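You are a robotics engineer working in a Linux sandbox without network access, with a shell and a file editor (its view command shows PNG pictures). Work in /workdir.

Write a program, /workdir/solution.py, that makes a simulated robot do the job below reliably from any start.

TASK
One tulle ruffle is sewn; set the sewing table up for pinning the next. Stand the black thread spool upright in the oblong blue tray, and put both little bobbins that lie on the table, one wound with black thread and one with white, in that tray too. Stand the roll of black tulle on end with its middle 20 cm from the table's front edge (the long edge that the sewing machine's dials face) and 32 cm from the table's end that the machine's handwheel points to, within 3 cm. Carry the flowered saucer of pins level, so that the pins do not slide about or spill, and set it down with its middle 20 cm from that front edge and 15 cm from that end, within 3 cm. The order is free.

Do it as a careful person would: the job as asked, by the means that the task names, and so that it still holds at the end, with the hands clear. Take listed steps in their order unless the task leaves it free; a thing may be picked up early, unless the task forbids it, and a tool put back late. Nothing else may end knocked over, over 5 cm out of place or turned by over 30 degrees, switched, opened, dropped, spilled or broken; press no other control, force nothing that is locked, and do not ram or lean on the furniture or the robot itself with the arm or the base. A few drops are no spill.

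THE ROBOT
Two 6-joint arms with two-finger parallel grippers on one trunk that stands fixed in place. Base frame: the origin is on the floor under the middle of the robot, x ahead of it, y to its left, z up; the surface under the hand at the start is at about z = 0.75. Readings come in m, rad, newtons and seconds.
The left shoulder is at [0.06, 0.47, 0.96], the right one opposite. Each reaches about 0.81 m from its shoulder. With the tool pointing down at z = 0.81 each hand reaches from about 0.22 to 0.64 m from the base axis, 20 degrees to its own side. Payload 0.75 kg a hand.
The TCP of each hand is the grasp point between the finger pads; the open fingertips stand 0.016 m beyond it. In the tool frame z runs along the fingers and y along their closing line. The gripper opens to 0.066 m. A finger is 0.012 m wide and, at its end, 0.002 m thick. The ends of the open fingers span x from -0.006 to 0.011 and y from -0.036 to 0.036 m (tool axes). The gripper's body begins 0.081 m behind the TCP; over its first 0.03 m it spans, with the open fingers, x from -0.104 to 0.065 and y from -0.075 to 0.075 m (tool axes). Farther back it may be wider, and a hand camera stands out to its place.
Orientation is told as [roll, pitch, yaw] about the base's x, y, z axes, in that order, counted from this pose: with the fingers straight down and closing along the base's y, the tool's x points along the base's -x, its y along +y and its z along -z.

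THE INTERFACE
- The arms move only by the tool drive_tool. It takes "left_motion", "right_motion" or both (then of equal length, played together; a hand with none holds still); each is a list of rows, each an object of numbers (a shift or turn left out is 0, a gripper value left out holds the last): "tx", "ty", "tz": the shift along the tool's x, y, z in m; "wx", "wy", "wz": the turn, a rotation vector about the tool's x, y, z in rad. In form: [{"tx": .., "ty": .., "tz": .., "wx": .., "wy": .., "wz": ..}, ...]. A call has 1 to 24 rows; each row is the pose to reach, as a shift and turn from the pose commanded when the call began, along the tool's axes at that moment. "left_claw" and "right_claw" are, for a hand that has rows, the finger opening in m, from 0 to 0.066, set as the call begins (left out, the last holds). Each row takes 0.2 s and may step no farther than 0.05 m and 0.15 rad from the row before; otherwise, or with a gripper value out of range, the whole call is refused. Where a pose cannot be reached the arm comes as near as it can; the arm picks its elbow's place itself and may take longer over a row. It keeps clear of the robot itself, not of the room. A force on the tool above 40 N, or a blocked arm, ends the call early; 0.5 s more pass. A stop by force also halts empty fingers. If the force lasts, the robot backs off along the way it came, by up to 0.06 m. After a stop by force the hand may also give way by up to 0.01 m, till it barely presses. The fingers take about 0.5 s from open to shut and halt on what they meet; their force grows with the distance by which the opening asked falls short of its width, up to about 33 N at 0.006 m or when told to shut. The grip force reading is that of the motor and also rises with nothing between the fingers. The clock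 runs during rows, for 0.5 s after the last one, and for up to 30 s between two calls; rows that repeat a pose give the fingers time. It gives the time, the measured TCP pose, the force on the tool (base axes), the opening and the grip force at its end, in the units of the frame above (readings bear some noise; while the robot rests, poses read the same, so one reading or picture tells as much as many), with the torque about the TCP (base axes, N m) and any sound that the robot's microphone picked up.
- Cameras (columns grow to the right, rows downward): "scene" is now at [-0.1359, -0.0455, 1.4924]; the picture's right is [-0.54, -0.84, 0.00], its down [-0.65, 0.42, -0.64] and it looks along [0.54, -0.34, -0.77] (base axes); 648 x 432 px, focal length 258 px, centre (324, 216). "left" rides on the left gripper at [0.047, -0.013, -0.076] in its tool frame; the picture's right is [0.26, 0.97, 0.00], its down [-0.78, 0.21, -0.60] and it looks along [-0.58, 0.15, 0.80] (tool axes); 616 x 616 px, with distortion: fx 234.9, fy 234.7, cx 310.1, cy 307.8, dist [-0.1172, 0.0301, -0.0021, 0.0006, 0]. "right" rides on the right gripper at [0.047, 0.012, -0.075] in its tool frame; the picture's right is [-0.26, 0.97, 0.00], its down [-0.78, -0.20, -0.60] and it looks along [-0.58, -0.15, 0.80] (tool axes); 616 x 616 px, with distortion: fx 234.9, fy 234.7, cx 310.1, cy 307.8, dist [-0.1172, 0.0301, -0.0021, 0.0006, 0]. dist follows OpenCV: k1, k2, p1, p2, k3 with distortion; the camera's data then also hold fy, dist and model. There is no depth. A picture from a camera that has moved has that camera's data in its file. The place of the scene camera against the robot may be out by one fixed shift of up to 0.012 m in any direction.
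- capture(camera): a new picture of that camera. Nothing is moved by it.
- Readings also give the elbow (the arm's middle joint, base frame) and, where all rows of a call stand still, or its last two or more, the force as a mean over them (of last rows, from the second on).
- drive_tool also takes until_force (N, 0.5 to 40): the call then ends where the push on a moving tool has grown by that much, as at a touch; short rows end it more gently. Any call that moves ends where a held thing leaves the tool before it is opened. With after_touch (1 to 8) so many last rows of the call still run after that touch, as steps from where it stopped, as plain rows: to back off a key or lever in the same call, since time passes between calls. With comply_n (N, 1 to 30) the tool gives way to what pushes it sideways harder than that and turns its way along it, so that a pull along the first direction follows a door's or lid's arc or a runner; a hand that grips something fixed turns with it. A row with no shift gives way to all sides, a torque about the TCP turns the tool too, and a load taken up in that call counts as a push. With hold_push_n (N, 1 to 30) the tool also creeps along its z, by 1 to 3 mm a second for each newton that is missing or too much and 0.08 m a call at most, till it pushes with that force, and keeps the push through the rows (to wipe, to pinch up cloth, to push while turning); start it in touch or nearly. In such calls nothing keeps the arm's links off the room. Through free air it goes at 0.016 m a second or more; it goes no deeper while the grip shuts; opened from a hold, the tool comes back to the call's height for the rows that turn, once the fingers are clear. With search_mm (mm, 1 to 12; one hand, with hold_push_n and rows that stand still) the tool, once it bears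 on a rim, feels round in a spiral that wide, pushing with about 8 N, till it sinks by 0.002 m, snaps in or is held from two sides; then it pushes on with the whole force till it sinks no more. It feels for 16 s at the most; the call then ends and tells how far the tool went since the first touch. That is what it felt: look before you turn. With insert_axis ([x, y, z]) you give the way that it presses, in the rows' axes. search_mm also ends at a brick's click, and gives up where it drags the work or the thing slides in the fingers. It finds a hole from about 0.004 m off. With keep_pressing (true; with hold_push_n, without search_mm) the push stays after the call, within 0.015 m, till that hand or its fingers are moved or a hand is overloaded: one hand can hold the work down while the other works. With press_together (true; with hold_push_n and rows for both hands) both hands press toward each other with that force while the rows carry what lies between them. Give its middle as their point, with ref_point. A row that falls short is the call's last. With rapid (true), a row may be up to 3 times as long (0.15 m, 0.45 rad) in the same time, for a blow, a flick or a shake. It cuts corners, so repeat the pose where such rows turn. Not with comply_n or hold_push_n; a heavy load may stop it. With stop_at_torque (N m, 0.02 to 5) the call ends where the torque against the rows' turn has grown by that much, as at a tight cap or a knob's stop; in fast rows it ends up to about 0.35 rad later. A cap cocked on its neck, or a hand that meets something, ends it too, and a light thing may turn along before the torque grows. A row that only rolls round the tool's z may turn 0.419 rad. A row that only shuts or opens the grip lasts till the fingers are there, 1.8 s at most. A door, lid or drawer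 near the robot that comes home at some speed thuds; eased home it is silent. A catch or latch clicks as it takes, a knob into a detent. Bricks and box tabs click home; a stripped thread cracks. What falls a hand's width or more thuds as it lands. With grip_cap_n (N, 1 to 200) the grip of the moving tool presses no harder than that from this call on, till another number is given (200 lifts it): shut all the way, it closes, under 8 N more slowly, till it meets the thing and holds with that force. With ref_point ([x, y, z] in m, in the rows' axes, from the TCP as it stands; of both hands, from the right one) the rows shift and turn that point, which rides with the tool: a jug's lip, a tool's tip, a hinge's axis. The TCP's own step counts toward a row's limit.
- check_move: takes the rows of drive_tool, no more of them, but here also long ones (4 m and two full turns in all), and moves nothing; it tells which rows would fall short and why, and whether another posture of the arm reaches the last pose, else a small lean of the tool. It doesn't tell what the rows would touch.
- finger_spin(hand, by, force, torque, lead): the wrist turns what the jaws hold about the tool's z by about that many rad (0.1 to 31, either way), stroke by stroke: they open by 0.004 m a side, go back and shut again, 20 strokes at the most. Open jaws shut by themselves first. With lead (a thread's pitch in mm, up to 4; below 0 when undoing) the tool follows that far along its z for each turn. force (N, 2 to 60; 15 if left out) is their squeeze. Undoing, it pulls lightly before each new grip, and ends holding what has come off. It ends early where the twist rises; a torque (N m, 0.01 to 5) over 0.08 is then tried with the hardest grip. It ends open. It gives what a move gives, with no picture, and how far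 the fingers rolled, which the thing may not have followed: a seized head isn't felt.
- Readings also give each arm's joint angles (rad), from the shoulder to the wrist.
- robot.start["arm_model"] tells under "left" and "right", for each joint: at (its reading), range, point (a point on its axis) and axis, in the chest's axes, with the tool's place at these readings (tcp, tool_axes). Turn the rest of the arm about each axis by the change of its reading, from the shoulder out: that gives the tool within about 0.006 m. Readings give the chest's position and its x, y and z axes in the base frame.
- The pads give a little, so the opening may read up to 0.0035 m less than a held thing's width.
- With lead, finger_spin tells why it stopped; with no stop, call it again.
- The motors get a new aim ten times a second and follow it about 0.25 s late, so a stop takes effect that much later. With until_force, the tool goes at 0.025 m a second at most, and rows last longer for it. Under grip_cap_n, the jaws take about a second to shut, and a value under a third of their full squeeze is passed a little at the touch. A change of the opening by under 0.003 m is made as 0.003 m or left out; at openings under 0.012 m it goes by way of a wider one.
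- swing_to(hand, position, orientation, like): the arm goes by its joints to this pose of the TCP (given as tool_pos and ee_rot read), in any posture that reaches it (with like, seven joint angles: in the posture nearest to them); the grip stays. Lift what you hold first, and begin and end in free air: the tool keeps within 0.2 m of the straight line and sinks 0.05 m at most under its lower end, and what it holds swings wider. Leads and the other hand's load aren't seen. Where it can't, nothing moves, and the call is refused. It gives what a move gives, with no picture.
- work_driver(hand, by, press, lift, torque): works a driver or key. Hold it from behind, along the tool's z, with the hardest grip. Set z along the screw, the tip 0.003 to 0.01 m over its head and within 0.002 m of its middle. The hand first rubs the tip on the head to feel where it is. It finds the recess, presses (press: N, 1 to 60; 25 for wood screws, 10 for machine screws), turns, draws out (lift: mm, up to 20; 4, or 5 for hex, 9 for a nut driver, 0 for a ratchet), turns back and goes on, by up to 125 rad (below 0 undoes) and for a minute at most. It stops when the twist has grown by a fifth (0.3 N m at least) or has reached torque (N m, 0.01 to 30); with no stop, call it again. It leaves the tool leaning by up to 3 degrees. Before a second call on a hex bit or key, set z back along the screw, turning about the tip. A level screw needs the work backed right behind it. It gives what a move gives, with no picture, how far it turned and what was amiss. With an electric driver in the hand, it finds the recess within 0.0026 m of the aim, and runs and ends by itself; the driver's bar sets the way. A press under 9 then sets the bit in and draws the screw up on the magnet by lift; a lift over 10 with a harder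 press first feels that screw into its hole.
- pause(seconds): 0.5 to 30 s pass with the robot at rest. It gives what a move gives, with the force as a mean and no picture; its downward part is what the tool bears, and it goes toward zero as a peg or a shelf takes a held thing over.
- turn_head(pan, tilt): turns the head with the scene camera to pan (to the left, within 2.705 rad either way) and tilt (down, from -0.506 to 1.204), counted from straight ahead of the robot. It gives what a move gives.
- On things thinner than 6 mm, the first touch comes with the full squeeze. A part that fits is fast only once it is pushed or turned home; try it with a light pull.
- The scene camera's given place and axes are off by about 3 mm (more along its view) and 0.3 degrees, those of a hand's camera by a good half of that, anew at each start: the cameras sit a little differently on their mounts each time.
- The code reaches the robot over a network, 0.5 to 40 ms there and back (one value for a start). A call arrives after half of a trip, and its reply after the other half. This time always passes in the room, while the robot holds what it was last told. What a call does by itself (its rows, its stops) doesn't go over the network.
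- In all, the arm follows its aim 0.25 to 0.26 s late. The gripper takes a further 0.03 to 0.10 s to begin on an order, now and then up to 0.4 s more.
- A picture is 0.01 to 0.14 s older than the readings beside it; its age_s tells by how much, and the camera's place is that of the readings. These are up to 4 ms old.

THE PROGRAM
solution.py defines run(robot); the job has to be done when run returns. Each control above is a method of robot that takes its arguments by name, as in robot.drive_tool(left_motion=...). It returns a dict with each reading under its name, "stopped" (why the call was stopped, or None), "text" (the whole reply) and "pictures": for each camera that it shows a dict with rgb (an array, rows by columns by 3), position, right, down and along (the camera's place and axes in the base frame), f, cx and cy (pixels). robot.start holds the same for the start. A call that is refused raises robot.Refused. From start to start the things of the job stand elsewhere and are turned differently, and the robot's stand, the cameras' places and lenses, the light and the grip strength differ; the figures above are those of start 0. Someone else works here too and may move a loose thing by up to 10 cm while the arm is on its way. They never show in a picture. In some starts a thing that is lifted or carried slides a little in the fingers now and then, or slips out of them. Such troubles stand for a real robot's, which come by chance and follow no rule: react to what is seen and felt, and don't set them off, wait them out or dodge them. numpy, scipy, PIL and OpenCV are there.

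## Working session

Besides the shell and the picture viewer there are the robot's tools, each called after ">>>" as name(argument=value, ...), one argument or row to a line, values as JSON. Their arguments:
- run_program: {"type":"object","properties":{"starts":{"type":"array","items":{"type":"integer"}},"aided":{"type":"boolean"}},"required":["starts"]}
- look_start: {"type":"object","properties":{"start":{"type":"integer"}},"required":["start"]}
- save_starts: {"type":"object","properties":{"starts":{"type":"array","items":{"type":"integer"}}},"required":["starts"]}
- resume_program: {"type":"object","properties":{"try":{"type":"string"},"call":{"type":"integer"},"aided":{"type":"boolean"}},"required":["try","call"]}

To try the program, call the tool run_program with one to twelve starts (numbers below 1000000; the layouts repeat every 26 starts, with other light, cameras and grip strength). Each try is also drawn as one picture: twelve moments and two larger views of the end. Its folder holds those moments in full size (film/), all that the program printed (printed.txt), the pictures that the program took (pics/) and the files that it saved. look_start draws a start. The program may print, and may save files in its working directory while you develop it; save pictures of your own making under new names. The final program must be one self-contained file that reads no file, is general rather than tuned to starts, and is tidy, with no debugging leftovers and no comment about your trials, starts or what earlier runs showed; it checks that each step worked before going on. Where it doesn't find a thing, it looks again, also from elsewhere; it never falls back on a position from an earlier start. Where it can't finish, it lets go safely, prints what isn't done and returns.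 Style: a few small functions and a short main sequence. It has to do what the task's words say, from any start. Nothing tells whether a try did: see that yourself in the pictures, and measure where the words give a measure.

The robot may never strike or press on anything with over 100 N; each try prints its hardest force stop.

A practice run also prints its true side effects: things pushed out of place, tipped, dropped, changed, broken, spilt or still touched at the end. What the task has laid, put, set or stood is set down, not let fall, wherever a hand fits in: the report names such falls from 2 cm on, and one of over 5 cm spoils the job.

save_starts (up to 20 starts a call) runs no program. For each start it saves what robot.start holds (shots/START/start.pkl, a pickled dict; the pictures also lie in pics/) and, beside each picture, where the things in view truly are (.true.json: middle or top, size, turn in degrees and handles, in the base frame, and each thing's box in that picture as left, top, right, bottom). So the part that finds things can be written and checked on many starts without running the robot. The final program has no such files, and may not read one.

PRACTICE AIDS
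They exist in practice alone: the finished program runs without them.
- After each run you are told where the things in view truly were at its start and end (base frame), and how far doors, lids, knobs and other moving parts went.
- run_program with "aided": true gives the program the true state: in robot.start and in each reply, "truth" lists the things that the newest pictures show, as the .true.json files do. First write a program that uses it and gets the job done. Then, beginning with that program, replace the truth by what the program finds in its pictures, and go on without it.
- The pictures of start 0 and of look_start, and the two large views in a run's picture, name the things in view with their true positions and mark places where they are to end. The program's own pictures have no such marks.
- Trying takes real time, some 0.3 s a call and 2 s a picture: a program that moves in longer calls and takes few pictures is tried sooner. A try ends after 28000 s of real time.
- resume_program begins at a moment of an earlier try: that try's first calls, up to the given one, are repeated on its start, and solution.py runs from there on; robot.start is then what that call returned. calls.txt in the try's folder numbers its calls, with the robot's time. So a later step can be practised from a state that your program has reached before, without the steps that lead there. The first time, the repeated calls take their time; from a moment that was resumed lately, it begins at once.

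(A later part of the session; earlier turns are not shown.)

```bash
cd /workdir; ls; wc -l src/*.py; cat runs/020_start77/trace.txt | head -220
```

```text
build.sh
dev
mont.py
pics
runs
shots
solution.py
src
start0
summ.py
v
   63 src/00_head.py
  140 src/10_view.py
  180 src/20_find.py
  146 src/30_arm.py
  111 src/40_plan.py
  134 src/50_table.py
  127 src/60_handle.py
  154 src/70_tray.py
  155 src/80_large.py
   53 src/90_main.py
 1263 total
#3-4 survey roll [ 504 -332  910]e[14 -6  0] saucer [ 688 -372  778]e[17 -8  0] tray [353  37 750]
#3-8 find_corner [ 132 -532  750] 0.0 e[ 12 -12   0]
#10 look l tcp[308 221 949] tray None | sY[296 246 808]e[-14  -2   3] | in 
#13 look r tcp[ 309 -186  948] tray None |  | in 
#17 look l tcp[371  31 880] tray [330  37 750]e[-10  -3   0] |  | in 
#19 look l tcp[312 220 951] tray None | sY[297 246 807]e[-13  -2   2] | in 
#22 look r tcp[ 311 -181  950] tray None |  | in 
#24 look r tcp[319 -59 948] tray [338  41 750]e[-2  1  0] |  | in 
#26 look r tcp[ 331 -299  950] tray None |  | in 
#28 look r tcp[ 449 -202  949] tray None |  | in 
#30 look r tcp[301 -98 951] tray None | b[201  -4 775]e[-2  1 13] | in 
#31-30 plan_transfer bobbin left h-1 l-16 c5.9 tot10.4 end[326  14 766]
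#31-30 plan_transfer bobbin right h1 l-16 c5.5 tot6.9 end[260 -40 762]
#31-30 plan_transfer bobbin right h113 l16 c1.6 tot5.1 end[326  14 766]
#36 look l tcp[207  -6 833] tray None | b[199  -7 772]e[-4 -2 10] | in 
#38 look l tcp[208  -7 800] tray None | b[202  -6 771]e[-1 -1  9] | in 
#40 look l tcp[209  -5 776] tray None | b[204  -6 770]e[ 1 -1  8] | in 
#42 look l tcp[213  -7 777] tray None | b[204  -6 770]e[ 1 -1  8] | in 
#31-43 pick_up w0.0186 top[ 8  0 10] tcp[215  -8 778]
#45-44 put_stance h39 c4.2 pos[331  22 773]
#48 look l tcp[332  25 798] tray [341  40 750]e[1 0 0] |  | in 
#49-48 measure_load w0.0186 top[ 8  0 10] e[3 2 8]T1
#50-52 lower off[ 1 -1  7]
#54-53 measure_load w0.0188 top[ 8  0 10] e[4 3 7]
#59 look l tcp[358  33 881] tray [331  37 750]e[-9 -3  0] |  | in b[ -2 -32  25]
#61 look l tcp[311 218 951] tray None | sY[296 246 808]e[-14  -2   3] | in 
#64 look r tcp[ 310 -180  951] tray None |  | in 
#66 look r tcp[317 -59 948] tray [338  41 750]e[-2  1  0] |  | in b[ -3 -36  20]
#68 look r tcp[ 333 -298  953] tray None |  | in 
#70 look r tcp[ 448 -204  950] tray None |  | in 
#72 look r tcp[300 -97 949] tray None |  | in 
#75 look l tcp[330  82 950] tray [327  40 750]e[-13   0   0] | sY[294 245 806]e[-16  -3   2] | in b[ -2 -33  20]
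#77 look l tcp[342 328 950] tray None | sY[304 241 813]e[-6 -7  8] | in 
#79 look l tcp[418 121 950] tray None | b[ 483 -206  751]e[253 -53 -11] | in 
#80-79 plan_transfer bobbin right h-16 l16 c0.9 tot7.0 end[337  68 766]
#80-79 plan_transfer bobbin right h56 l0 c0.0 tot0.3 end[300 -40 762]
#80-79 plan_transfer bobbin left h-101 l8 c3.1 tot5.6 end[337  68 766]
#84 look r tcp[ 485 -205  836] tray None |  | in 
#84 Setback: the bobbin is not where it was
#89 look l tcp[345  35 879] tray [333  37 750]e[-7 -3  0] |  | in b[ -3 -33  24]
#91 look l tcp[315 217 952] tray None | sY[297 246 808]e[-13  -2   3] | in 
#95 look r tcp[ 311 -182  951] tray None |  | in 
#97 look r tcp[317 -60 948] tray [338  42 750]e[-2  2  0] |  | in b[ -3 -37  20]
#99 look r tcp[ 333 -298  952] tray None |  | in 
#101 look r tcp[ 449 -202  949] tray None |  | in 
#103 look r tcp[ 302 -100  951] tray None | b[ 221 -150  770]e[-9  3  8] | in 
#104-103 plan_transfer bobbin right h27 l-24 c2.0 tot17.4 end[344  26 766]
#104-103 plan_transfer bobbin right h15 l-16 c2.9 tot4.4 end[260 -40 762]
#104-103 plan_transfer bobbin left h39 l-8 c1.9 tot5.2 end[350  69 766]
#107 look r tcp[ 229 -147  834] tray None | b[ 226 -152  769]e[-4  1  7] | in 
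#109 look r tcp[ 232 -150  796] tray None | b[ 188 -204  767]e[-4  3  5] | in 
#109 Setback: the bobbin is not where it was
#114 look l tcp[356  34 879] tray [332  37 750]e[-8 -3  0] |  | in b[ -3 -32  25]
#114 Setback: no hand gets at the bobbin
#116 look l tcp[352  32 880] tray [332  37 750]e[-8 -3  0] |  | in b[ -3 -33  24]
#118 look l tcp[310 218 952] tray None | sY[297 246 807]e[-13  -2   2] | in 
#122 look r tcp[ 310 -181  946] tray None |  | in 
#124 look r tcp[318 -59 953] tray [338  41 750]e[-2  1  0] |  | in b[ -3 -36  20]
#126 look r tcp[ 332 -301  950] tray None |  | in 
#128 look r tcp[ 448 -201  950] tray None |  | in 
#130 look r tcp[302 -98 950] tray None |  | in 
#133 look l tcp[327  79 950] tray [327  41 750]e[-13   1   0] | sY[294 245 806]e[-16  -3   2] | in b[ -2 -34  21]
#135 look l tcp[338 327 951] tray None | sY[304 241 812]e[-6 -7  7] | in 
#137 look l tcp[423 124 948] tray None |  | in 
#139 look l tcp[281 300 953] tray None | sY[301 238 815]e[ -9 -10  10] | in 
#141 look l tcp[309 219 948] tray None | sY[297 246 807]e[-13  -2   2] | in 
#144 look r tcp[ 308 -179  948] tray None |  | in 
#146 look r tcp[317 -62 951] tray [338  42 750]e[-2  2  0] |  | in b[ -3 -37  20]
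#148 look r tcp[ 336 -299  952] tray None |  | in 
#150 look r tcp[ 447 -199  947] tray None |  | in 
#152 look r tcp[299 -99 952] tray None |  | in 
#155 look l tcp[331  79 948] tray [327  41 750]e[-13   1   0] | sY[294 245 807]e[-16  -3   2] | in b[ -2 -33  20]
#157 look l tcp[342 330 951] tray None | sY[304 241 812]e[-6 -7  8] | in 
#159 look l tcp[417 122 950] tray None |  | in 
#161 look l tcp[282 298 952] tray None | sY[301 240 816]e[-9 -8 12] | in 
#161 Setback: no bobbin or spool was found for the tray
#163 look l tcp[345  35 879] tray [332  37 750]e[-8 -3  0] |  | in b[ -3 -32  24]
#165 look l tcp[312 219 952] tray None | sY[297 246 808]e[-13  -2   3] | in 
#168 look r tcp[ 312 -181  950] tray None |  | in 
#170 look r tcp[319 -61 950] tray [338  42 750]e[-2  2  0] |  | in b[ -3 -37  20]
#172 look r tcp[ 333 -298  952] tray None |  | in 
#174 look r tcp[ 447 -201  948] tray None |  | in 
#176 look r tcp[ 302 -101  951] tray None |  | in 
#179 look l tcp[329  80 949] tray [327  40 750]e[-13   0   0] | sY[294 245 807]e[-16  -3   2] | in b[ -2 -33  19]
#181 look l tcp[341 328 950] tray None | sY[304 241 813]e[-6 -7  8] | in 
#183 look l tcp[419 125 950] tray None |  | in 
#185 look l tcp[282 298 952] tray None | sY[301 239 815]e[-9 -9 11] | in 
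#187 look l tcp[310 221 950] tray None | sY[297 246 807]e[-13  -2   3] | in 
#190 look r tcp[ 309 -181  951] tray None |  | in 
#192 look r tcp[319 -58 948] tray [338  41 750]e[-2  1  0] |  | in b[ -3 -36  21]
#194 look r tcp[ 332 -300  953] tray None |  | in 
#196 look r tcp[ 448 -202  948] tray None |  | in 
#198 look r tcp[301 -99 949] tray None |  | in 
#201 look l tcp[328  80 950] tray [327  41 750]e[-13   1   0] | sY[294 245 806]e[-16  -3   2] | in b[ -2 -34  19]
#203 look l tcp[343 329 950] tray None | sY[304 241 813]e[-6 -7  9] | in 
#205 look l tcp[418 122 948] tray None |  | in 
#207 look l tcp[282 299 953] tray None | sY[301 239 816]e[-9 -9 11] | in 
#207 Setback: no bobbin or spool was found for the tray
#209 look l tcp[344  36 877] tray [332  37 750]e[-8 -3  0] |  | in b[ -3 -32  24]
#211 look l tcp[312 221 951] tray None | sY[297 246 807]e[-13  -2   3] | in 
#214 look r tcp[ 311 -181  952] tray None |  | in 
#216 look r tcp[318 -59 947] tray [338  41 750]e[-2  1  0] |  | in b[ -3 -37  20]
#218 look r tcp[ 332 -298  952] tray None |  | in 
#220 look r tcp[ 448 -203  946] tray None |  | in 
#222 look r tcp[301 -99 950] tray None |  | in 
#225 look l tcp[331  80 948] tray [327  40 750]e[-13   0   0] | sY[295 245 807]e[-15  -3   2] | in b[ -2 -33  20]
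#227 look l tcp[341 328 951] tray None | sY[304 241 812]e[-6 -7  8] | in 
#229 look l tcp[420 125 950] tray None |  | in 
#231 look l tcp[281 294 954] tray None | sY[300 239 815]e[-10  -9  11] | in 
#233 look l tcp[311 226 948] tray None | sY[297 246 808]e[-13  -2   3] | in 
#236 look r tcp[ 311 -180  950] tray None |  | in 
#238 look r tcp[320 -62 950] tray [338  41 750]e[-2  1  0] |  | in b[ -3 -36  20]
#240 look r tcp[ 332 -298  953] tray None |  | in 
#242 look r tcp[ 449 -203  949] tray None |  | in 
#244 look r tcp[298 -99 951] tray None |  | in 
#247 look l tcp[329  79 951] tray [327  40 750]e[-13   0   0] | sY[294 244 807]e[-16  -4   3] | in b[ -2 -33  21]
#249 look l tcp[339 328 950] tray None | sY[304 241 812]e[-6 -7  8] | in 
#251 look l tcp[422 124 949] tray None |  | in 
#253 look l tcp[282 300 950] tray None | sY[302 239 815]e[-8 -9 10] | in 
#253 Setback: no bobbin or spool was found for the tray
#255 look l tcp[344  36 880] tray [332  37 750]e[-8 -3  0] |  | in b[ -3 -33  24]
#257 look l tcp[312 219 952] tray None | sY[296 246 808]e[-14  -2   3] | in 
#260 look r tcp[ 308 -180  950] tray None |  | in 
#262 look r tcp[319 -59 948] tray [338  41 750]e[-2  1  0] |  | in b[ -3 -36  20]
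#264 look r tcp[ 332 -299  952] tray None |  | in 
#266 look r tcp[ 450 -202  949] tray None |  | in 
#268 look r tcp[ 301 -100  952] tray None |  | in 
#271 look l tcp[328  84 950] tray [327  41 750]e[-13   1   0] | sY[294 244 808]e[-16  -4   3] | in b[ -2 -33  20]
#273 look l tcp[341 328 953] tray None | sY[304 241 812]e[-6 -7  8] | in 
#275 look l tcp[422 121 948] tray None |  | in 
#277 look l tcp[282 300 951] tray None | sY[302 239 815]e[-8 -9 10] | in 
#279 look l tcp[308 221 949] tray None | sY[297 246 808]e[-13  -2   3] | in 
#282 look r tcp[ 308 -180  950] tray None |  | in 
#284 look r tcp[319 -60 950] tray [338  41 750]e[-2  1  0] |  | in b[ -3 -36  21]
#286 look r tcp[ 333 -300  954] tray None |  | in 
#288 look r tcp[ 447 -200  946] tray None |  | in 
#290 look r tcp[301 -98 950] tray None |  | in 
#293 look l tcp[325  77 947] tray [327  41 750]e[-13   1   0] | sY[294 245 807]e[-16  -3   2] | in b[ -2 -33  19]
#295 look l tcp[342 328 951] tray None | sY[304 241 812]e[-6 -7  8] | in 
#297 look l tcp[420 123 949] tray None |  | in 
#299 look l tcp[282 298 951] tray None | sY[301 239 815]e[-9 -9 10] | in 
#299 Setback: no bobbin or spool was found for the tray
#300-302 survey roll [ 504 -334  910]e[14 -8  0] saucer [ 689 -371  778]e[18 -7  0] tray [327  41 750]
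#303-302 plan_transfer roll right h53 l8 c0.3 tot0.5 end[ 332 -212  910]
#306-305 find_roll [ 488 -323  913]e[-2  3  3] 1.00
#308-307 find_roll [ 487 -323  913]e[-3  3  3] 1.00
#310-309 find_roll [ 488 -325  913]e[-2  1  3] 0.78
#312-311 find_roll None
#303-312 pick_up w0.0252 top[  2  28 -11] tcp[ 514 -341  902]
#314-313 put_stance h46 c0.2 pos[ 339 -220  900]
#315-318 lower off[1 0 3]
#321-322 survey roll [ 330 -208  910]e[12 -5  0] saucer [ 688 -372  778]e[17 -8  0] tray [327  41 750]
#323-323 survey roll [ 330 -208  910]e[12 -5  0] saucer [ 688 -372  778]e[17 -8  0] tray [327  41 750]
#324-323 saucer_headings [45. 75.]
#328-327 follow_saucer [ 673 -371  786]e[ 2 -7  8] n[ 0.1 -2.6] 0.96
#328-327 follow_saucer [ 758 -353  760]e[ 87  11 -18] n[-7.1 -0.8] 0.27
#328-327 find_saucer [ 673 -371  786]e[ 2 -7  8] n[ 0.1 -2.6] 0.96
#330-329 follow_saucer [ 673 -371  787]e[ 2 -7  9] n[ 0.  -2.6] 0.96
#330-329 follow_saucer [ 673 -371  787]e[ 2 -7  9] n[ 0.  -2.6] 0.96
#330-329 find_saucer [ 673 -371  787]e[ 2 -7  9] n[ 0.  -2.6] 0.96
#332-331 follow_saucer [ 673 -373  785]e[ 2 -9  7] n[ 0.1 -2.5] 0.83
#334-333 follow_saucer [ 673 -373  784]e[ 2 -9  6] n[ 0.3 -2.6] 0.80
#334-333 saucer_headings [45. 90.]
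#338-337 follow_saucer [ 663 -385  802]e[ -3 -21  10]T1 n[ 1.6 -3. ] 0.61
#337-337 watch_saucer w0.0018 c[ 2 37 42] roll -0.8 pitch 31.8 z791 true[(0.778, 1)]
#340-339 follow_saucer [ 673 -373  804]e[ -4 -20  10]T2 n[ 0.4 -2.5] 0.63
#339-339 watch_saucer w0.0018 c[ 2 37 41] roll -1.0 pitch 31.7 z792 true[(0.78, 2)]
#342-341 follow_saucer [ 556 -374  798]e[  1 -19   9]T2 n[-0.1 -2.8] 0.60
#341-341 watch_saucer w0.0018 c[ 3 38 44] roll -0.9 pitch 31.9 z786 true[(0.775, 2)]
#344-343 follow_saucer [ 437 -374  796]e[  6 -11   6]T3 n[-0.8 -3.4] 0.66
#343-343 watch_saucer w0.0018 c[ 5 39 51] roll -0.3 pitch 32.8 z786 true[(0.776, 3)]
#346-345 follow_saucer [ 314 -378  795]e[ 7 -4  4]T2 n[ 0.2 -2.6] 0.73
#345-345 watch_saucer w0.0018 c[ 7 41 56] roll -0.1 pitch 32.7 z787 true[(0.777, 2)]
#348-347 follow_saucer [ 314 -379  789]e[ 7 -4  5]T3 n[0.2 1.3] 0.77
#347-347 watch_saucer w0.0018 c[ 6 40 54] roll -0.2 pitch 33.2 z786 true[(0.77, 3)]
#350-349 follow_saucer [ 315 -379  786]e[ 7 -3  4]T3 n[0.1 1.6] 0.74
#349-349 watch_saucer w0.0018 c[ 6 40 55] roll -0.0 pitch 33.3 z784 true[(0.768, 3)]
#352-351 follow_saucer [ 315 -381  784]e[ 7 -4  5]T2 n[0.3 0.2] 0.73
#351-351 watch_saucer w0.0018 c[ 6 41 54] roll -0.2 pitch 34.1 z780 true[(0.765, 2)]
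#354-353 follow_saucer [ 315 -381  784]e[ 8 -6  5]T2 n[0.6 0.3] 0.77
#353-353 watch_saucer w0.0018 c[ 5 41 52] roll -0.5 pitch 34.1 z780 true[(0.765, 2)]
#356-355 follow_saucer [ 313 -378  783]e[ 6 -3  5] n[ 0.5 -1.2] 0.69
#355-355 watch_saucer w0.0018 c[ 7 43 54] roll -0.4 pitch 35.4 z777 true[(0.764, 0)]
#363-363 survey roll [ 330 -208  910]e[12 -5  0] saucer [ 319 -383  778]e[12 -8  0] tray [327  41 750]
#366 look l tcp[345  38 878] tray [332  36 750]e[-8 -4  0] |  | in b[ -3 -32  24]
#368 look l tcp[314 215 954] tray None | sY[296 246 808]e[-14  -2   3] | in 
#372 look r tcp[ 308 -180  952] tray None |  | in 
#374 look r tcp[320 -62 947] tray [338  41 750]e[-2  1  0] |  | in b[ -3 -37  22]
#376 look r tcp[ 331 -299  952] tray None |  | in 
#378 look r tcp[ 449 -199  947] tray None |  | in 
#380 look r tcp[ 301 -102  951] tray None |  | in 
#383 look l tcp[330  78 947] tray [327  41 750]e[-13   1   0] | sY[294 246 806]e[-16  -2   1] | in b[ -2 -33  20]
#385 look l tcp[339 329 950] tray None | sY[304 241 813]e[-6 -7  9] | in 
#387 look l tcp[422 122 950] tray None |  | in 
#389 look l tcp[279 299 952] tray None | sY[301 240 815]e[-9 -8 11] | in 
#391 look l tcp[311 221 948] tray None | sY[297 246 808]e[-13  -2   3] | in 
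#394 look r tcp[ 311 -176  951] tray None |  | in 
#396 look r tcp[320 -62 950] tray [338  41 750]e[-2  1  0] |  | in b[ -3 -37  22]
#398 look r tcp[ 332 -300  950] tray None |  | in 
#400 look r tcp[ 449 -201  950] tray None |  | in 
#402 look r tcp[300 -99 951] tray None |  | in 
#405 look l tcp[328  80 948] tray [326  40 750]e[-14   0   0] | sY[294 245 806]e[-16  -3   2] | in b[ -1 -33  19]
#407 look l tcp[342 330 953] tray None | sY[304 241 813]e[-6 -7  8] | in 
#409 look l tcp[417 120 946] tray None |  | in 
#411 look l tcp[282 298 953] tray None | sY[301 239 815]e[-9 -9 11] | in 
#411 Setback: no bobbin or spool was found for the tray
#413 look l tcp[346  37 878] tray [333  37 750]e[-7 -3  0] |  | in b[ -3 -33  23]
#415 look l tcp[313 216 952] tray None | sY[297 246 807]e[-13  -2   3] | in 
#418 look r tcp[ 311 -177  949] tray None |  | in 
#420 look r tcp[320 -62 950] tray [338  42 750]e[-2  2  0] |  | in b[ -3 -37  21]
#422 look r tcp[ 331 -298  952] tray None |  | in 
#424 look r tcp[ 450 -202  950] tray None |  | in 
#426 look r tcp[ 302 -101  948] tray None |  | in 
#429 look l tcp[330  81 950] tray [327  40 750]e[-13   0   0] | sY[294 245 806]e[-16  -3   2] | in b[ -2 -33  20]
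#431 look l tcp[341 328 950] tray None | sY[304 241 814]e[-6 -7  9] | in 
#433 look l tcp[419 122 951] tray None | sY[403 -52 842]e[ 177 -134   38] | in 
#435 look l tcp[282 300 952] tray None | sY[301 239 816]e[-9 -9 11] | in 
#437 look l tcp[308 220 949] tray None | sY[296 246 808]e[-14  -2   3] | in 
#440 look r tcp[ 309 -181  951] tray None |  | in 
#442 look r tcp[319 -59 949] tray [338  41 750]e[-2  1  0] |  | in b[ -3 -36  20]
```

```bash
cd /workdir; cat src/00_head.py src/10_view.py src/20_find.py
```

```text
"""Sets the sewing table up: bobbins and spool into the tray, tulle roll and saucer of pins to their places."""
import itertools
import math
from collections import namedtuple

import cv2
import numpy as np
from scipy.optimize import least_squares
from scipy.spatial.transform import Rotation

TABLE_Z = 0.75
UP = np.array([0.0, 0.0, 1.0])
TOOL_DOWN = np.diag([-1.0, 1.0, -1.0])
PAD_X = 0.005  # the middle of the finger pads along the tool's x
MAX_STRETCH = 0.92  # beyond this share of an arm's length, its friction reads as a large force

# Sizes of the things (m): radius and height.
SIZES = {"bobbin": (0.0102, 0.012), "spool": (0.0135, 0.055), "roll": (0.043, 0.16), "saucer": (0.074, 0.028)}
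CORE_RADIUS = 0.021
TRAY_HALF, TRAY_HEIGHT, TRAY_WALL, TRAY_FLOOR = np.array([0.035, 0.055]), 0.016, 0.004, 0.004
TOP_THICKNESS = 0.022


class Setback(Exception):
    """A step did not work and has to be begun anew."""


# ---------------------------------------------------------------- geometry

def length(v):
    return np.linalg.norm(v, axis=-1)


def unit(v):
    return v / length(v)[..., None]


def at(place, z):
    return np.array([place[0], place[1], z])


def along(angle):
    return np.array([math.cos(angle), math.sin(angle), 0.0])


def around(count):
    """Points on the level unit circle."""
    angles = np.arange(count) * 2 * np.pi / count
    return np.c_[np.cos(angles), np.sin(angles), np.zeros(count)]


def turn(rotvec):
    return cv2.Rodrigues(np.asarray(rotvec, float))[0]


def turn_between(start, end):
    return Rotation.from_matrix(end @ start.T).as_rotvec()


def tool_axes(heading, lean, spin=0.0):
    """Fingers down, their tips leant toward the heading, then spun about themselves."""
    return turn(UP * heading) @ turn([0, -lean, 0]) @ TOOL_DOWN @ turn(UP * spin)


# ---------------------------------------------------------------- pictures

def white_balanced(rgb):
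    """Take out the colour cast that the robot's own dark grey parts show."""
    pixels = cv2.blur(rgb, (4, 4))[::4, ::4].reshape(-1, 3)
    bright = pixels.max(1)
    grey = pixels[(bright > 20) & (bright < 110) & (pixels.min(1) > 0.7 * bright)]
    return rgb / np.median(grey / grey.mean(1, keepdims=True), 0) if len(grey) > 200 else rgb


class View:
    """A new picture of one camera, addressed by points of the room."""

    def __init__(self, picture):
        self.rgb = white_balanced(picture["rgb"].astype(np.float32))
        self.pos = np.array(picture["position"], float)
        self.rot = Rotation.from_matrix(np.c_[picture["right"], picture["down"], picture["along"]]).as_matrix()
        self.focal = np.array([picture["f"], picture.get("fy", picture["f"])])
        self.centre = np.array([picture["cx"], picture["cy"]]) - 0.5
        self.dist = np.array(picture.get("dist", np.zeros(5)), float)

    def pixels(self, points):
        local = (points - self.pos) @ self.rot
        x, y = (np.clip(local[..., i] / np.maximum(local[..., 2], 1e-6), -3, 3) for i in (0, 1))
        k1, k2, p1, p2, k3 = self.dist
        r2 = x * x + y * y
        gain = 1 + r2 * (k1 + r2 * (k2 + r2 * k3))
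        bent = np.stack([x * gain + 2 * p1 * x * y + p2 * (r2 + 2 * x * x),
                         y * gain + p1 * (r2 + 2 * y * y) + 2 * p2 * x * y], -1)
        return bent * self.focal + self.centre

    def colours(self, points):
        """Colours at a two-dimensional array of points; NaN outside the picture."""
        return cv2.remap(self.rgb, self.pixels(points).astype(np.float32), None, cv2.INTER_LINEAR,
                         borderValue=(np.nan,) * 3)

    def onto(self, points, z):
        """Slide points along their lines of sight to height z."""
        rays = points - self.pos
        return self.pos + rays * (z - self.pos[2]) / rays[..., 2:]


def capture(robot, camera):
    return View(robot.capture(camera=camera)["pictures"][camera])


def plane(low, high, z, step):
    x, y = np.meshgrid(np.arange(low[0], high[0], step), np.arange(low[1], high[1], step), indexing="ij")
    return np.stack([x, y, np.full_like(x, z)], -1)


def tan(rgb):
    """Above 0 for wood, card and yellow thread, near 0 for white, grey and black, below 0 for blue."""
    return rgb[..., 0] - rgb[..., 2]


def warmth(rgb):
    return tan(rgb) / (rgb.sum(-1) + 30)


def blueness(rgb):
    return (rgb[..., 1:].mean(-1) - rgb[..., 0]) / (rgb.sum(-1) + 30)


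def paleness(rgb):
    return rgb.min(-1)


def neighbours(image, radius, count=12):
    """For each cell of an image, the values on a circle round it (along a new first axis)."""
    pad = int(radius) + 2
    wide = np.pad(image, pad, mode="edge")
    rows, cols = image.shape
    return np.stack([wide[i:i + rows, j:j + cols] for i, j, _ in np.rint(around(count) * radius).astype(int) + pad])


def peaks(score, grid, least, spacing, most):
    score = np.nan_to_num(score).astype(np.float32)
    top = (score >= cv2.dilate(score, np.ones((spacing, spacing), np.uint8))) & (score > least)
    return grid[top][np.argsort(-score[top])[:most]]


def level_axes(normal):
    """Axes (rows) whose third is the normal."""
    first = unit(np.cross([0.0, 1.0, 0.01], normal))
    return np.array([first, np.cross(normal, first), normal])


def spoke_edges(view, centre, normal, radii, change, count):
    """On each spoke of a circle, the first point where change(colours along the spoke) rises clearly."""
    spokes = centre + (around(count) @ level_axes(normal))[:, None] * np.linspace(*radii, 60)[:, None]
    levels = np.nan_to_num(change(view.colours(spokes))).astype(np.float32)
    slopes = np.gradient(cv2.GaussianBlur(levels, (0, 1), 2.0), axis=1)
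    points = []
    for spoke, level, slope in zip(spokes, levels, slopes):
        i = int(np.argmax(level > max(0.08, 0.35 * level.max())))
        while 0 < i < 58 and slope[i + 1] > slope[i]:
            i += 1
        while i > 1 and slope[i - 1] > slope[i]:
            i -= 1
        if 0 < i < 57 and slope[i] > 0:
            weights = np.maximum(slope - 0.7 * slope[i], 0) * (np.abs(np.arange(60) - i) < 8)
            points.append(np.average(spoke, 0, weights))
    return np.reshape(points, (-1, 3))


def fit_circle(view, edge, centre, normal, radius):
    """The circle of known radius, facing about that way, that is seen at the edge points; and their misses (px)."""
    rays, tilts = unit(edge - view.pos), level_axes(normal)[:2]

    def misses(x):
        facing = unit(normal + x[3:] @ tilts)
        ranges = (x[:3] - view.pos) @ facing / (rays @ facing)
        spokes = view.pos + rays * ranges[:, None] - x[:3]
        squash = np.abs(np.sum(unit(spokes) * unit(np.cross(rays, np.cross(facing, spokes))), 1))
        return (length(spokes) - radius) * squash / np.abs(ranges) * view.focal[0]

    x = np.r_[centre, 0, 0]
    for scale in (2.0, 0.4):
        x = least_squares(lambda x: np.r_[misses(x), 3 * x[3:]], x, loss="cauchy", f_scale=scale,
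                          x_scale=[0.001] * 3 + [0.03] * 2, max_nfev=15).x
    return x[:3], unit(normal + x[3:] @ tilts), misses(x)


Circle = namedtuple("Circle", "centre normal share")


def trace_circle(view, centre, normal, radius, change, spans, count=36):
    """Fit a circle to the edge near a guess. Its size tells its distance; share is how much of it was seen."""
    facing = normal
    for span in spans:
        edge = spoke_edges(view, centre, facing, np.multiply(span, radius), change, count)
        if len(edge) < count / 3:
            return Circle(centre, normal, 0.0)
        guess = view.pos + (centre - view.pos) * radius / np.median(length(edge - centre))
        centre, facing, miss = fit_circle(view, edge, guess, normal, radius)
    size = radius / length(centre - view.pos) * view.focal[0]
    return Circle(centre, facing, np.sum(np.abs(miss) < 0.35 + min(0.025 * size, 1.0)) / count)


# ---------------------------------------------------------------- finding things

def find_table_edge(view, low, high, z, across):
    """The straight edge where wood begins along base axis `across`: a point on it and its slant (rad), or None."""
    grid = plane(low, high, z, 0.002)
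    wood = np.nan_to_num(tan(view.colours(grid)))
    grid, wood = (grid.swapaxes(0, 1), wood.T.copy()) if across == 0 else (grid, wood)
    rise = np.gradient(cv2.GaussianBlur(wood, (0, 1), 1.5), axis=1)
    middle, slants = len(rise) // 2, np.linspace(-0.12, 0.12, 121)
    votes = np.array([cv2.warpAffine(rise, np.array([[1, -s, s * middle], [0, 1, 0]]), rise.shape[::-1]).mean(0)
                      for s in slants])
    slant, place = np.unravel_index(votes.argmax(), votes.shape)
    return (grid[middle, place], slants[slant]) if votes.max() > 4 else None


def spot_roll(view, low, high):
    """The top of the roll from afar: a ring of card on a dark column that stands out against the table."""
    radius, height = SIZES["roll"]
    feet = ring_spots(view, low, high, 0, 40)[None] - UP * height
    if not feet.size:
        return None
    away = unit((feet - view.pos) * [1, 1, 0])
    sights = [(np.cross(UP, away) * s, z) for s in (-1, 1) for z in (0.02, 0.06, 0.1, 0.14)] + [(-away, 0), (away, height)]

    def dark(points):
        return np.nan_to_num(np.clip((125 - view.colours(points)[0, :, 0]) / 50, 0, 1))

    score = np.mean([dark(feet + out * (radius - 0.015) + UP * z) - dark(feet + out * (radius + 0.008) + UP * z)
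                     for out, z in sights], 0)
    good = np.flatnonzero(score > max(0.45, score.max() - 0.12))
    return feet[0, good[0]] + UP * height if len(good) else None


def ring_spots(view, low, high, least, most):
    """Places at the height of the roll's top that look like its ring of card in black tulle."""
    grid = plane(low, high, TABLE_Z + SIZES["roll"][1], 0.002)
    red = cv2.GaussianBlur(view.colours(grid)[..., 0], (0, 0), 0.8)
    ring = np.mean([neighbours(red, radius, 16) for radius in (9.2, 9.7, 10.2)], 0)
    steps = np.sort(ring - np.maximum(neighbours(red, 15, 16), neighbours(red, 4, 16)), 0)
    return peaks(steps[2:12].mean(0), grid, least, 9, most)


def find_roll(view, low, high):
    """The top of the roll from near by."""
    circles = [trace_circle(view, spot, UP, CORE_RADIUS, rise_of(lambda rgb: rgb[..., 0] ** 2 / 150), [(1.45, 0.7), (1.3, 0.8)])
               for spot in ring_spots(view, low, high, 4, 3)]
    return best_circle(circles, view, TABLE_Z + SIZES["roll"][1], 0.55)


def best_circle(circles, view, z, least):
    """The most complete of the circles whose size suits their height."""
    circles = [c for c in circles if c.share > least and abs(c.centre[2] - z) < 0.01 + 0.12 * length(c.centre - view.pos)]
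    return max(circles, key=lambda c: c.share, default=None)


def rise_of(measure):
    def change(rgb):
        values = measure(rgb)
        return (values - np.median(values[:, :4], 1, keepdims=True)) / 100
    return change


def trace_saucer(view, centre, normal):
    return trace_circle(view, centre, normal, SIZES["saucer"][0], rise_of(paleness),
                        [(1.25, 0.75), (1.12, 0.88), (1.07, 0.93)], 90)


def follow_saucer(view, centre, normal):
    """The saucer's rim near a guess. Seen at a slant, the trace needs a close guess of its height, so some are tried."""
    circles = [trace_saucer(view, centre + normal * rise, normal) for rise in (0, 0.006, -0.006)]
    best = max(circles, key=lambda circle: circle.share)
    return max(best, trace_saucer(view, best.centre, best.normal), key=lambda circle: circle.share)


def is_china(view, centre):
    """Whether a disc of the saucer's size is mostly of an even white."""
    pale = np.nan_to_num(paleness(view.colours(centre + around(24) * np.linspace(0.04, 0.065, 4)[:, None, None])))
    return np.mean(pale > max(0.8 * np.percentile(pale, 90), 90)) > 0.55


def find_saucer(view, low, high):
    """The rim of the saucer, a white disc on the darker table."""
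    grid = plane(low, high, TABLE_Z + SIZES["saucer"][1], 0.004)
    rgb = cv2.GaussianBlur(view.colours(grid), (0, 0), 1.0)
    steps = np.sort(np.nan_to_num(neighbours(paleness(rgb), 15, 24) - neighbours(paleness(rgb), 22, 24)), 0)
    on_wood = (neighbours(tan(rgb), 22, 24) - neighbours(tan(rgb), 15, 24) > 12).mean(0) > 0.35
    circles = [trace_saucer(view, spot, UP) for spot in peaks(steps[6:18].mean(0) * on_wood, grid, 15, 9, 3)]
    circles = [follow_saucer(view, circle.centre, UP) for circle in circles if circle.share > 0.2]
    return best_circle([circle for circle in circles if is_china(view, circle.centre)], view, grid[0, 0, 2], 0.55)


def change_from_face(rgb):
    face = np.median(rgb[:, :4], 1, keepdims=True)
    return length(rgb - face) / (length(face) + 1)


def find_flanges(view, low, high, z, radius, least=0.7):
    """Centres of pale discs with a dark hole, as on top of a bobbin or spool, at about height z."""
    grid = plane(low, high, z, radius / 8)
    rgb = cv2.GaussianBlur(view.colours(grid), (0, 0), 0.8)
    ring = np.sort(neighbours(paleness(rgb), 5), 0)
    white = (np.abs(neighbours(warmth(rgb), 5).mean(0)) < 0.1) & (ring[6] > 45)
    circles = []
    for spot in peaks((ring[0] - paleness(rgb)) / (ring[6] + 10) * white, grid, 0.15, 7, 10):
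        circle = best_circle([trace_circle(view, spot, UP, radius, change_from_face, [(0.55, 2.0), (0.6, 1.4)])], view, z, least)
        if circle and length(view.onto(spot, circle.centre[2]) - circle.centre) < 0.2 * radius:
            circles.append(circle)
    centres = [circle.centre for circle in sorted(circles, key=lambda circle: abs(circle.centre[2] - z))]
    return [centre for i, centre in enumerate(centres)
            if all(length(view.onto(centre, other[2]) - other) > radius for other in centres[:i])]


def thread_is_black(view, top):
    """Whether a spool's side is black; None if it is seen from too steeply above."""
    toward = view.pos - top
    if length(toward[:2]) < 0.28 * toward[2]:
        return None
    bearing = math.atan2(toward[1], toward[0])
    side = np.array([[top + 0.012 * along(bearing + a) - UP * depth for a in (-0.4, 0, 0.4)] for depth in (0.016, 0.022, 0.028)])
    flange = np.median(view.colours(top + 0.009 * around(8)[None]))
    rgb = np.median(view.colours(side), (0, 1)) / flange
    return bool(rgb.max() < 0.6 and np.ptp(rgb) < 0.15)


Thing = namedtuple("Thing", "kind top wanted")  # wanted is None for a spool whose thread has not been seen


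def stands_out(view, top, radius):
    """Whether a disc is seen clearly enough, on wood or on the tray, not to be a glint on the cloth."""
    rgb = view.colours(top + around(16) * radius * np.array([1.5, 2.2])[:, None, None])
    sight = view.pos - top
    return np.mean((warmth(rgb) > 0.03) | (blueness(rgb) > 0.04)) > 0.2 and length(sight[:2]) < max(1.5 * sight[2], 0.14)


def find_small(view, low, high):
    """The bobbins and spools that stand in a part of the table."""
    return [Thing(kind, top, kind == "bobbin" or thread_is_black(view, top)) for kind in ("bobbin", "spool")
            for top in find_flanges(view, low, high, TABLE_Z + SIZES[kind][1], SIZES[kind][0])
            if stands_out(view, top, SIZES[kind][0])]


Tray = namedtuple("Tray", "foot yaw")


def tray_mask(view, tray, step):
    """The tray's silhouette, cast on the table's plane, as a square image round its foot."""
    ring = around(16)[:, :2] @ turn(UP * np.pi / 16)[:2, :2]
    foot = tray.foot + np.c_[ring * 0.008 + np.sign(ring) * (TRAY_HALF - 0.008), np.zeros(16)] @ turn(UP * tray.yaw).T
    cast = (view.onto(np.r_[foot, foot + UP * TRAY_HEIGHT], TABLE_Z) - tray.foot)[:, 1::-1] / step
    half = int(np.abs(cast).max()) + 2
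    mask = np.zeros((2 * half + 1,) * 2, np.float32)
    return cv2.fillConvexPoly(mask, cv2.convexHull(np.rint((cast + half) * 16).astype(np.int32)), 1, shift=4)


def match_tray(view, low, high, tray, yaws, step):
    """Where a tray like this one, turned to one of the yaws, covers the most blue and the least wood; in doubt, near
    this one. Also the share of it that shows blue, and how much area it loses at least when shifted by 8 mm."""
    grid = plane(low, high, TABLE_Z, step)
    rgb = cv2.GaussianBlur(np.nan_to_num(view.colours(grid)), (0, 0), 0.0015 / step)
    blue = rgb[..., 1:].mean(-1) - rgb[..., 0]
    signs = np.clip(2.5 * blue / max(blue.max(), 15) - 0.5, 0, 1) - np.clip(tan(rgb) / 15 - 1, 0, 1)
    signs = cv2.GaussianBlur(signs, (0, 0), 0.0015 / step) * step ** 2
    masks = [tray_mask(view, tray._replace(yaw=yaw), step) for yaw in yaws]
    areas = np.array([cv2.filter2D(signs, -1, mask, borderType=cv2.BORDER_CONSTANT) for mask in masks])
    doubt = 0.002 * length(grid - tray.foot) + 0.0002 * np.abs(yaws - tray.yaw)[:, None, None]
    k, i, j = np.unravel_index((areas - doubt).argmax(), areas.shape)
    loss = areas[k, i, j] - neighbours(areas[k], 0.008 / step)[:, i, j].max()
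    return Tray(grid[i, j], yaws[k]), areas[k, i, j] / masks[k].sum() / step ** 2, loss


def find_tray(view, low, high, guess=None):
    """The blue tray; None if too little of it shows. Near a guess, one of its ends is enough."""
    first = guess or Tray(at((low + high) / 2, TABLE_Z), 0.0)
    rough, _, _ = match_tray(view, low, high, first, first.yaw + np.radians(np.arange(-90, 90, 10)), 0.003)
    near = guess and length(rough.foot - guess.foot) < 0.03 and abs(rough.yaw - guess.yaw) < 0.2
    tray, share, loss = match_tray(view, rough.foot - 0.11, rough.foot + 0.11, guess if near else rough,
                                   rough.yaw + np.radians(np.arange(-8, 9, 2)), 0.001)
    good = share > 0.15 and loss > 0.00004 if near else share > 0.4 and loss > 0.00015
    return tray if good else None
```

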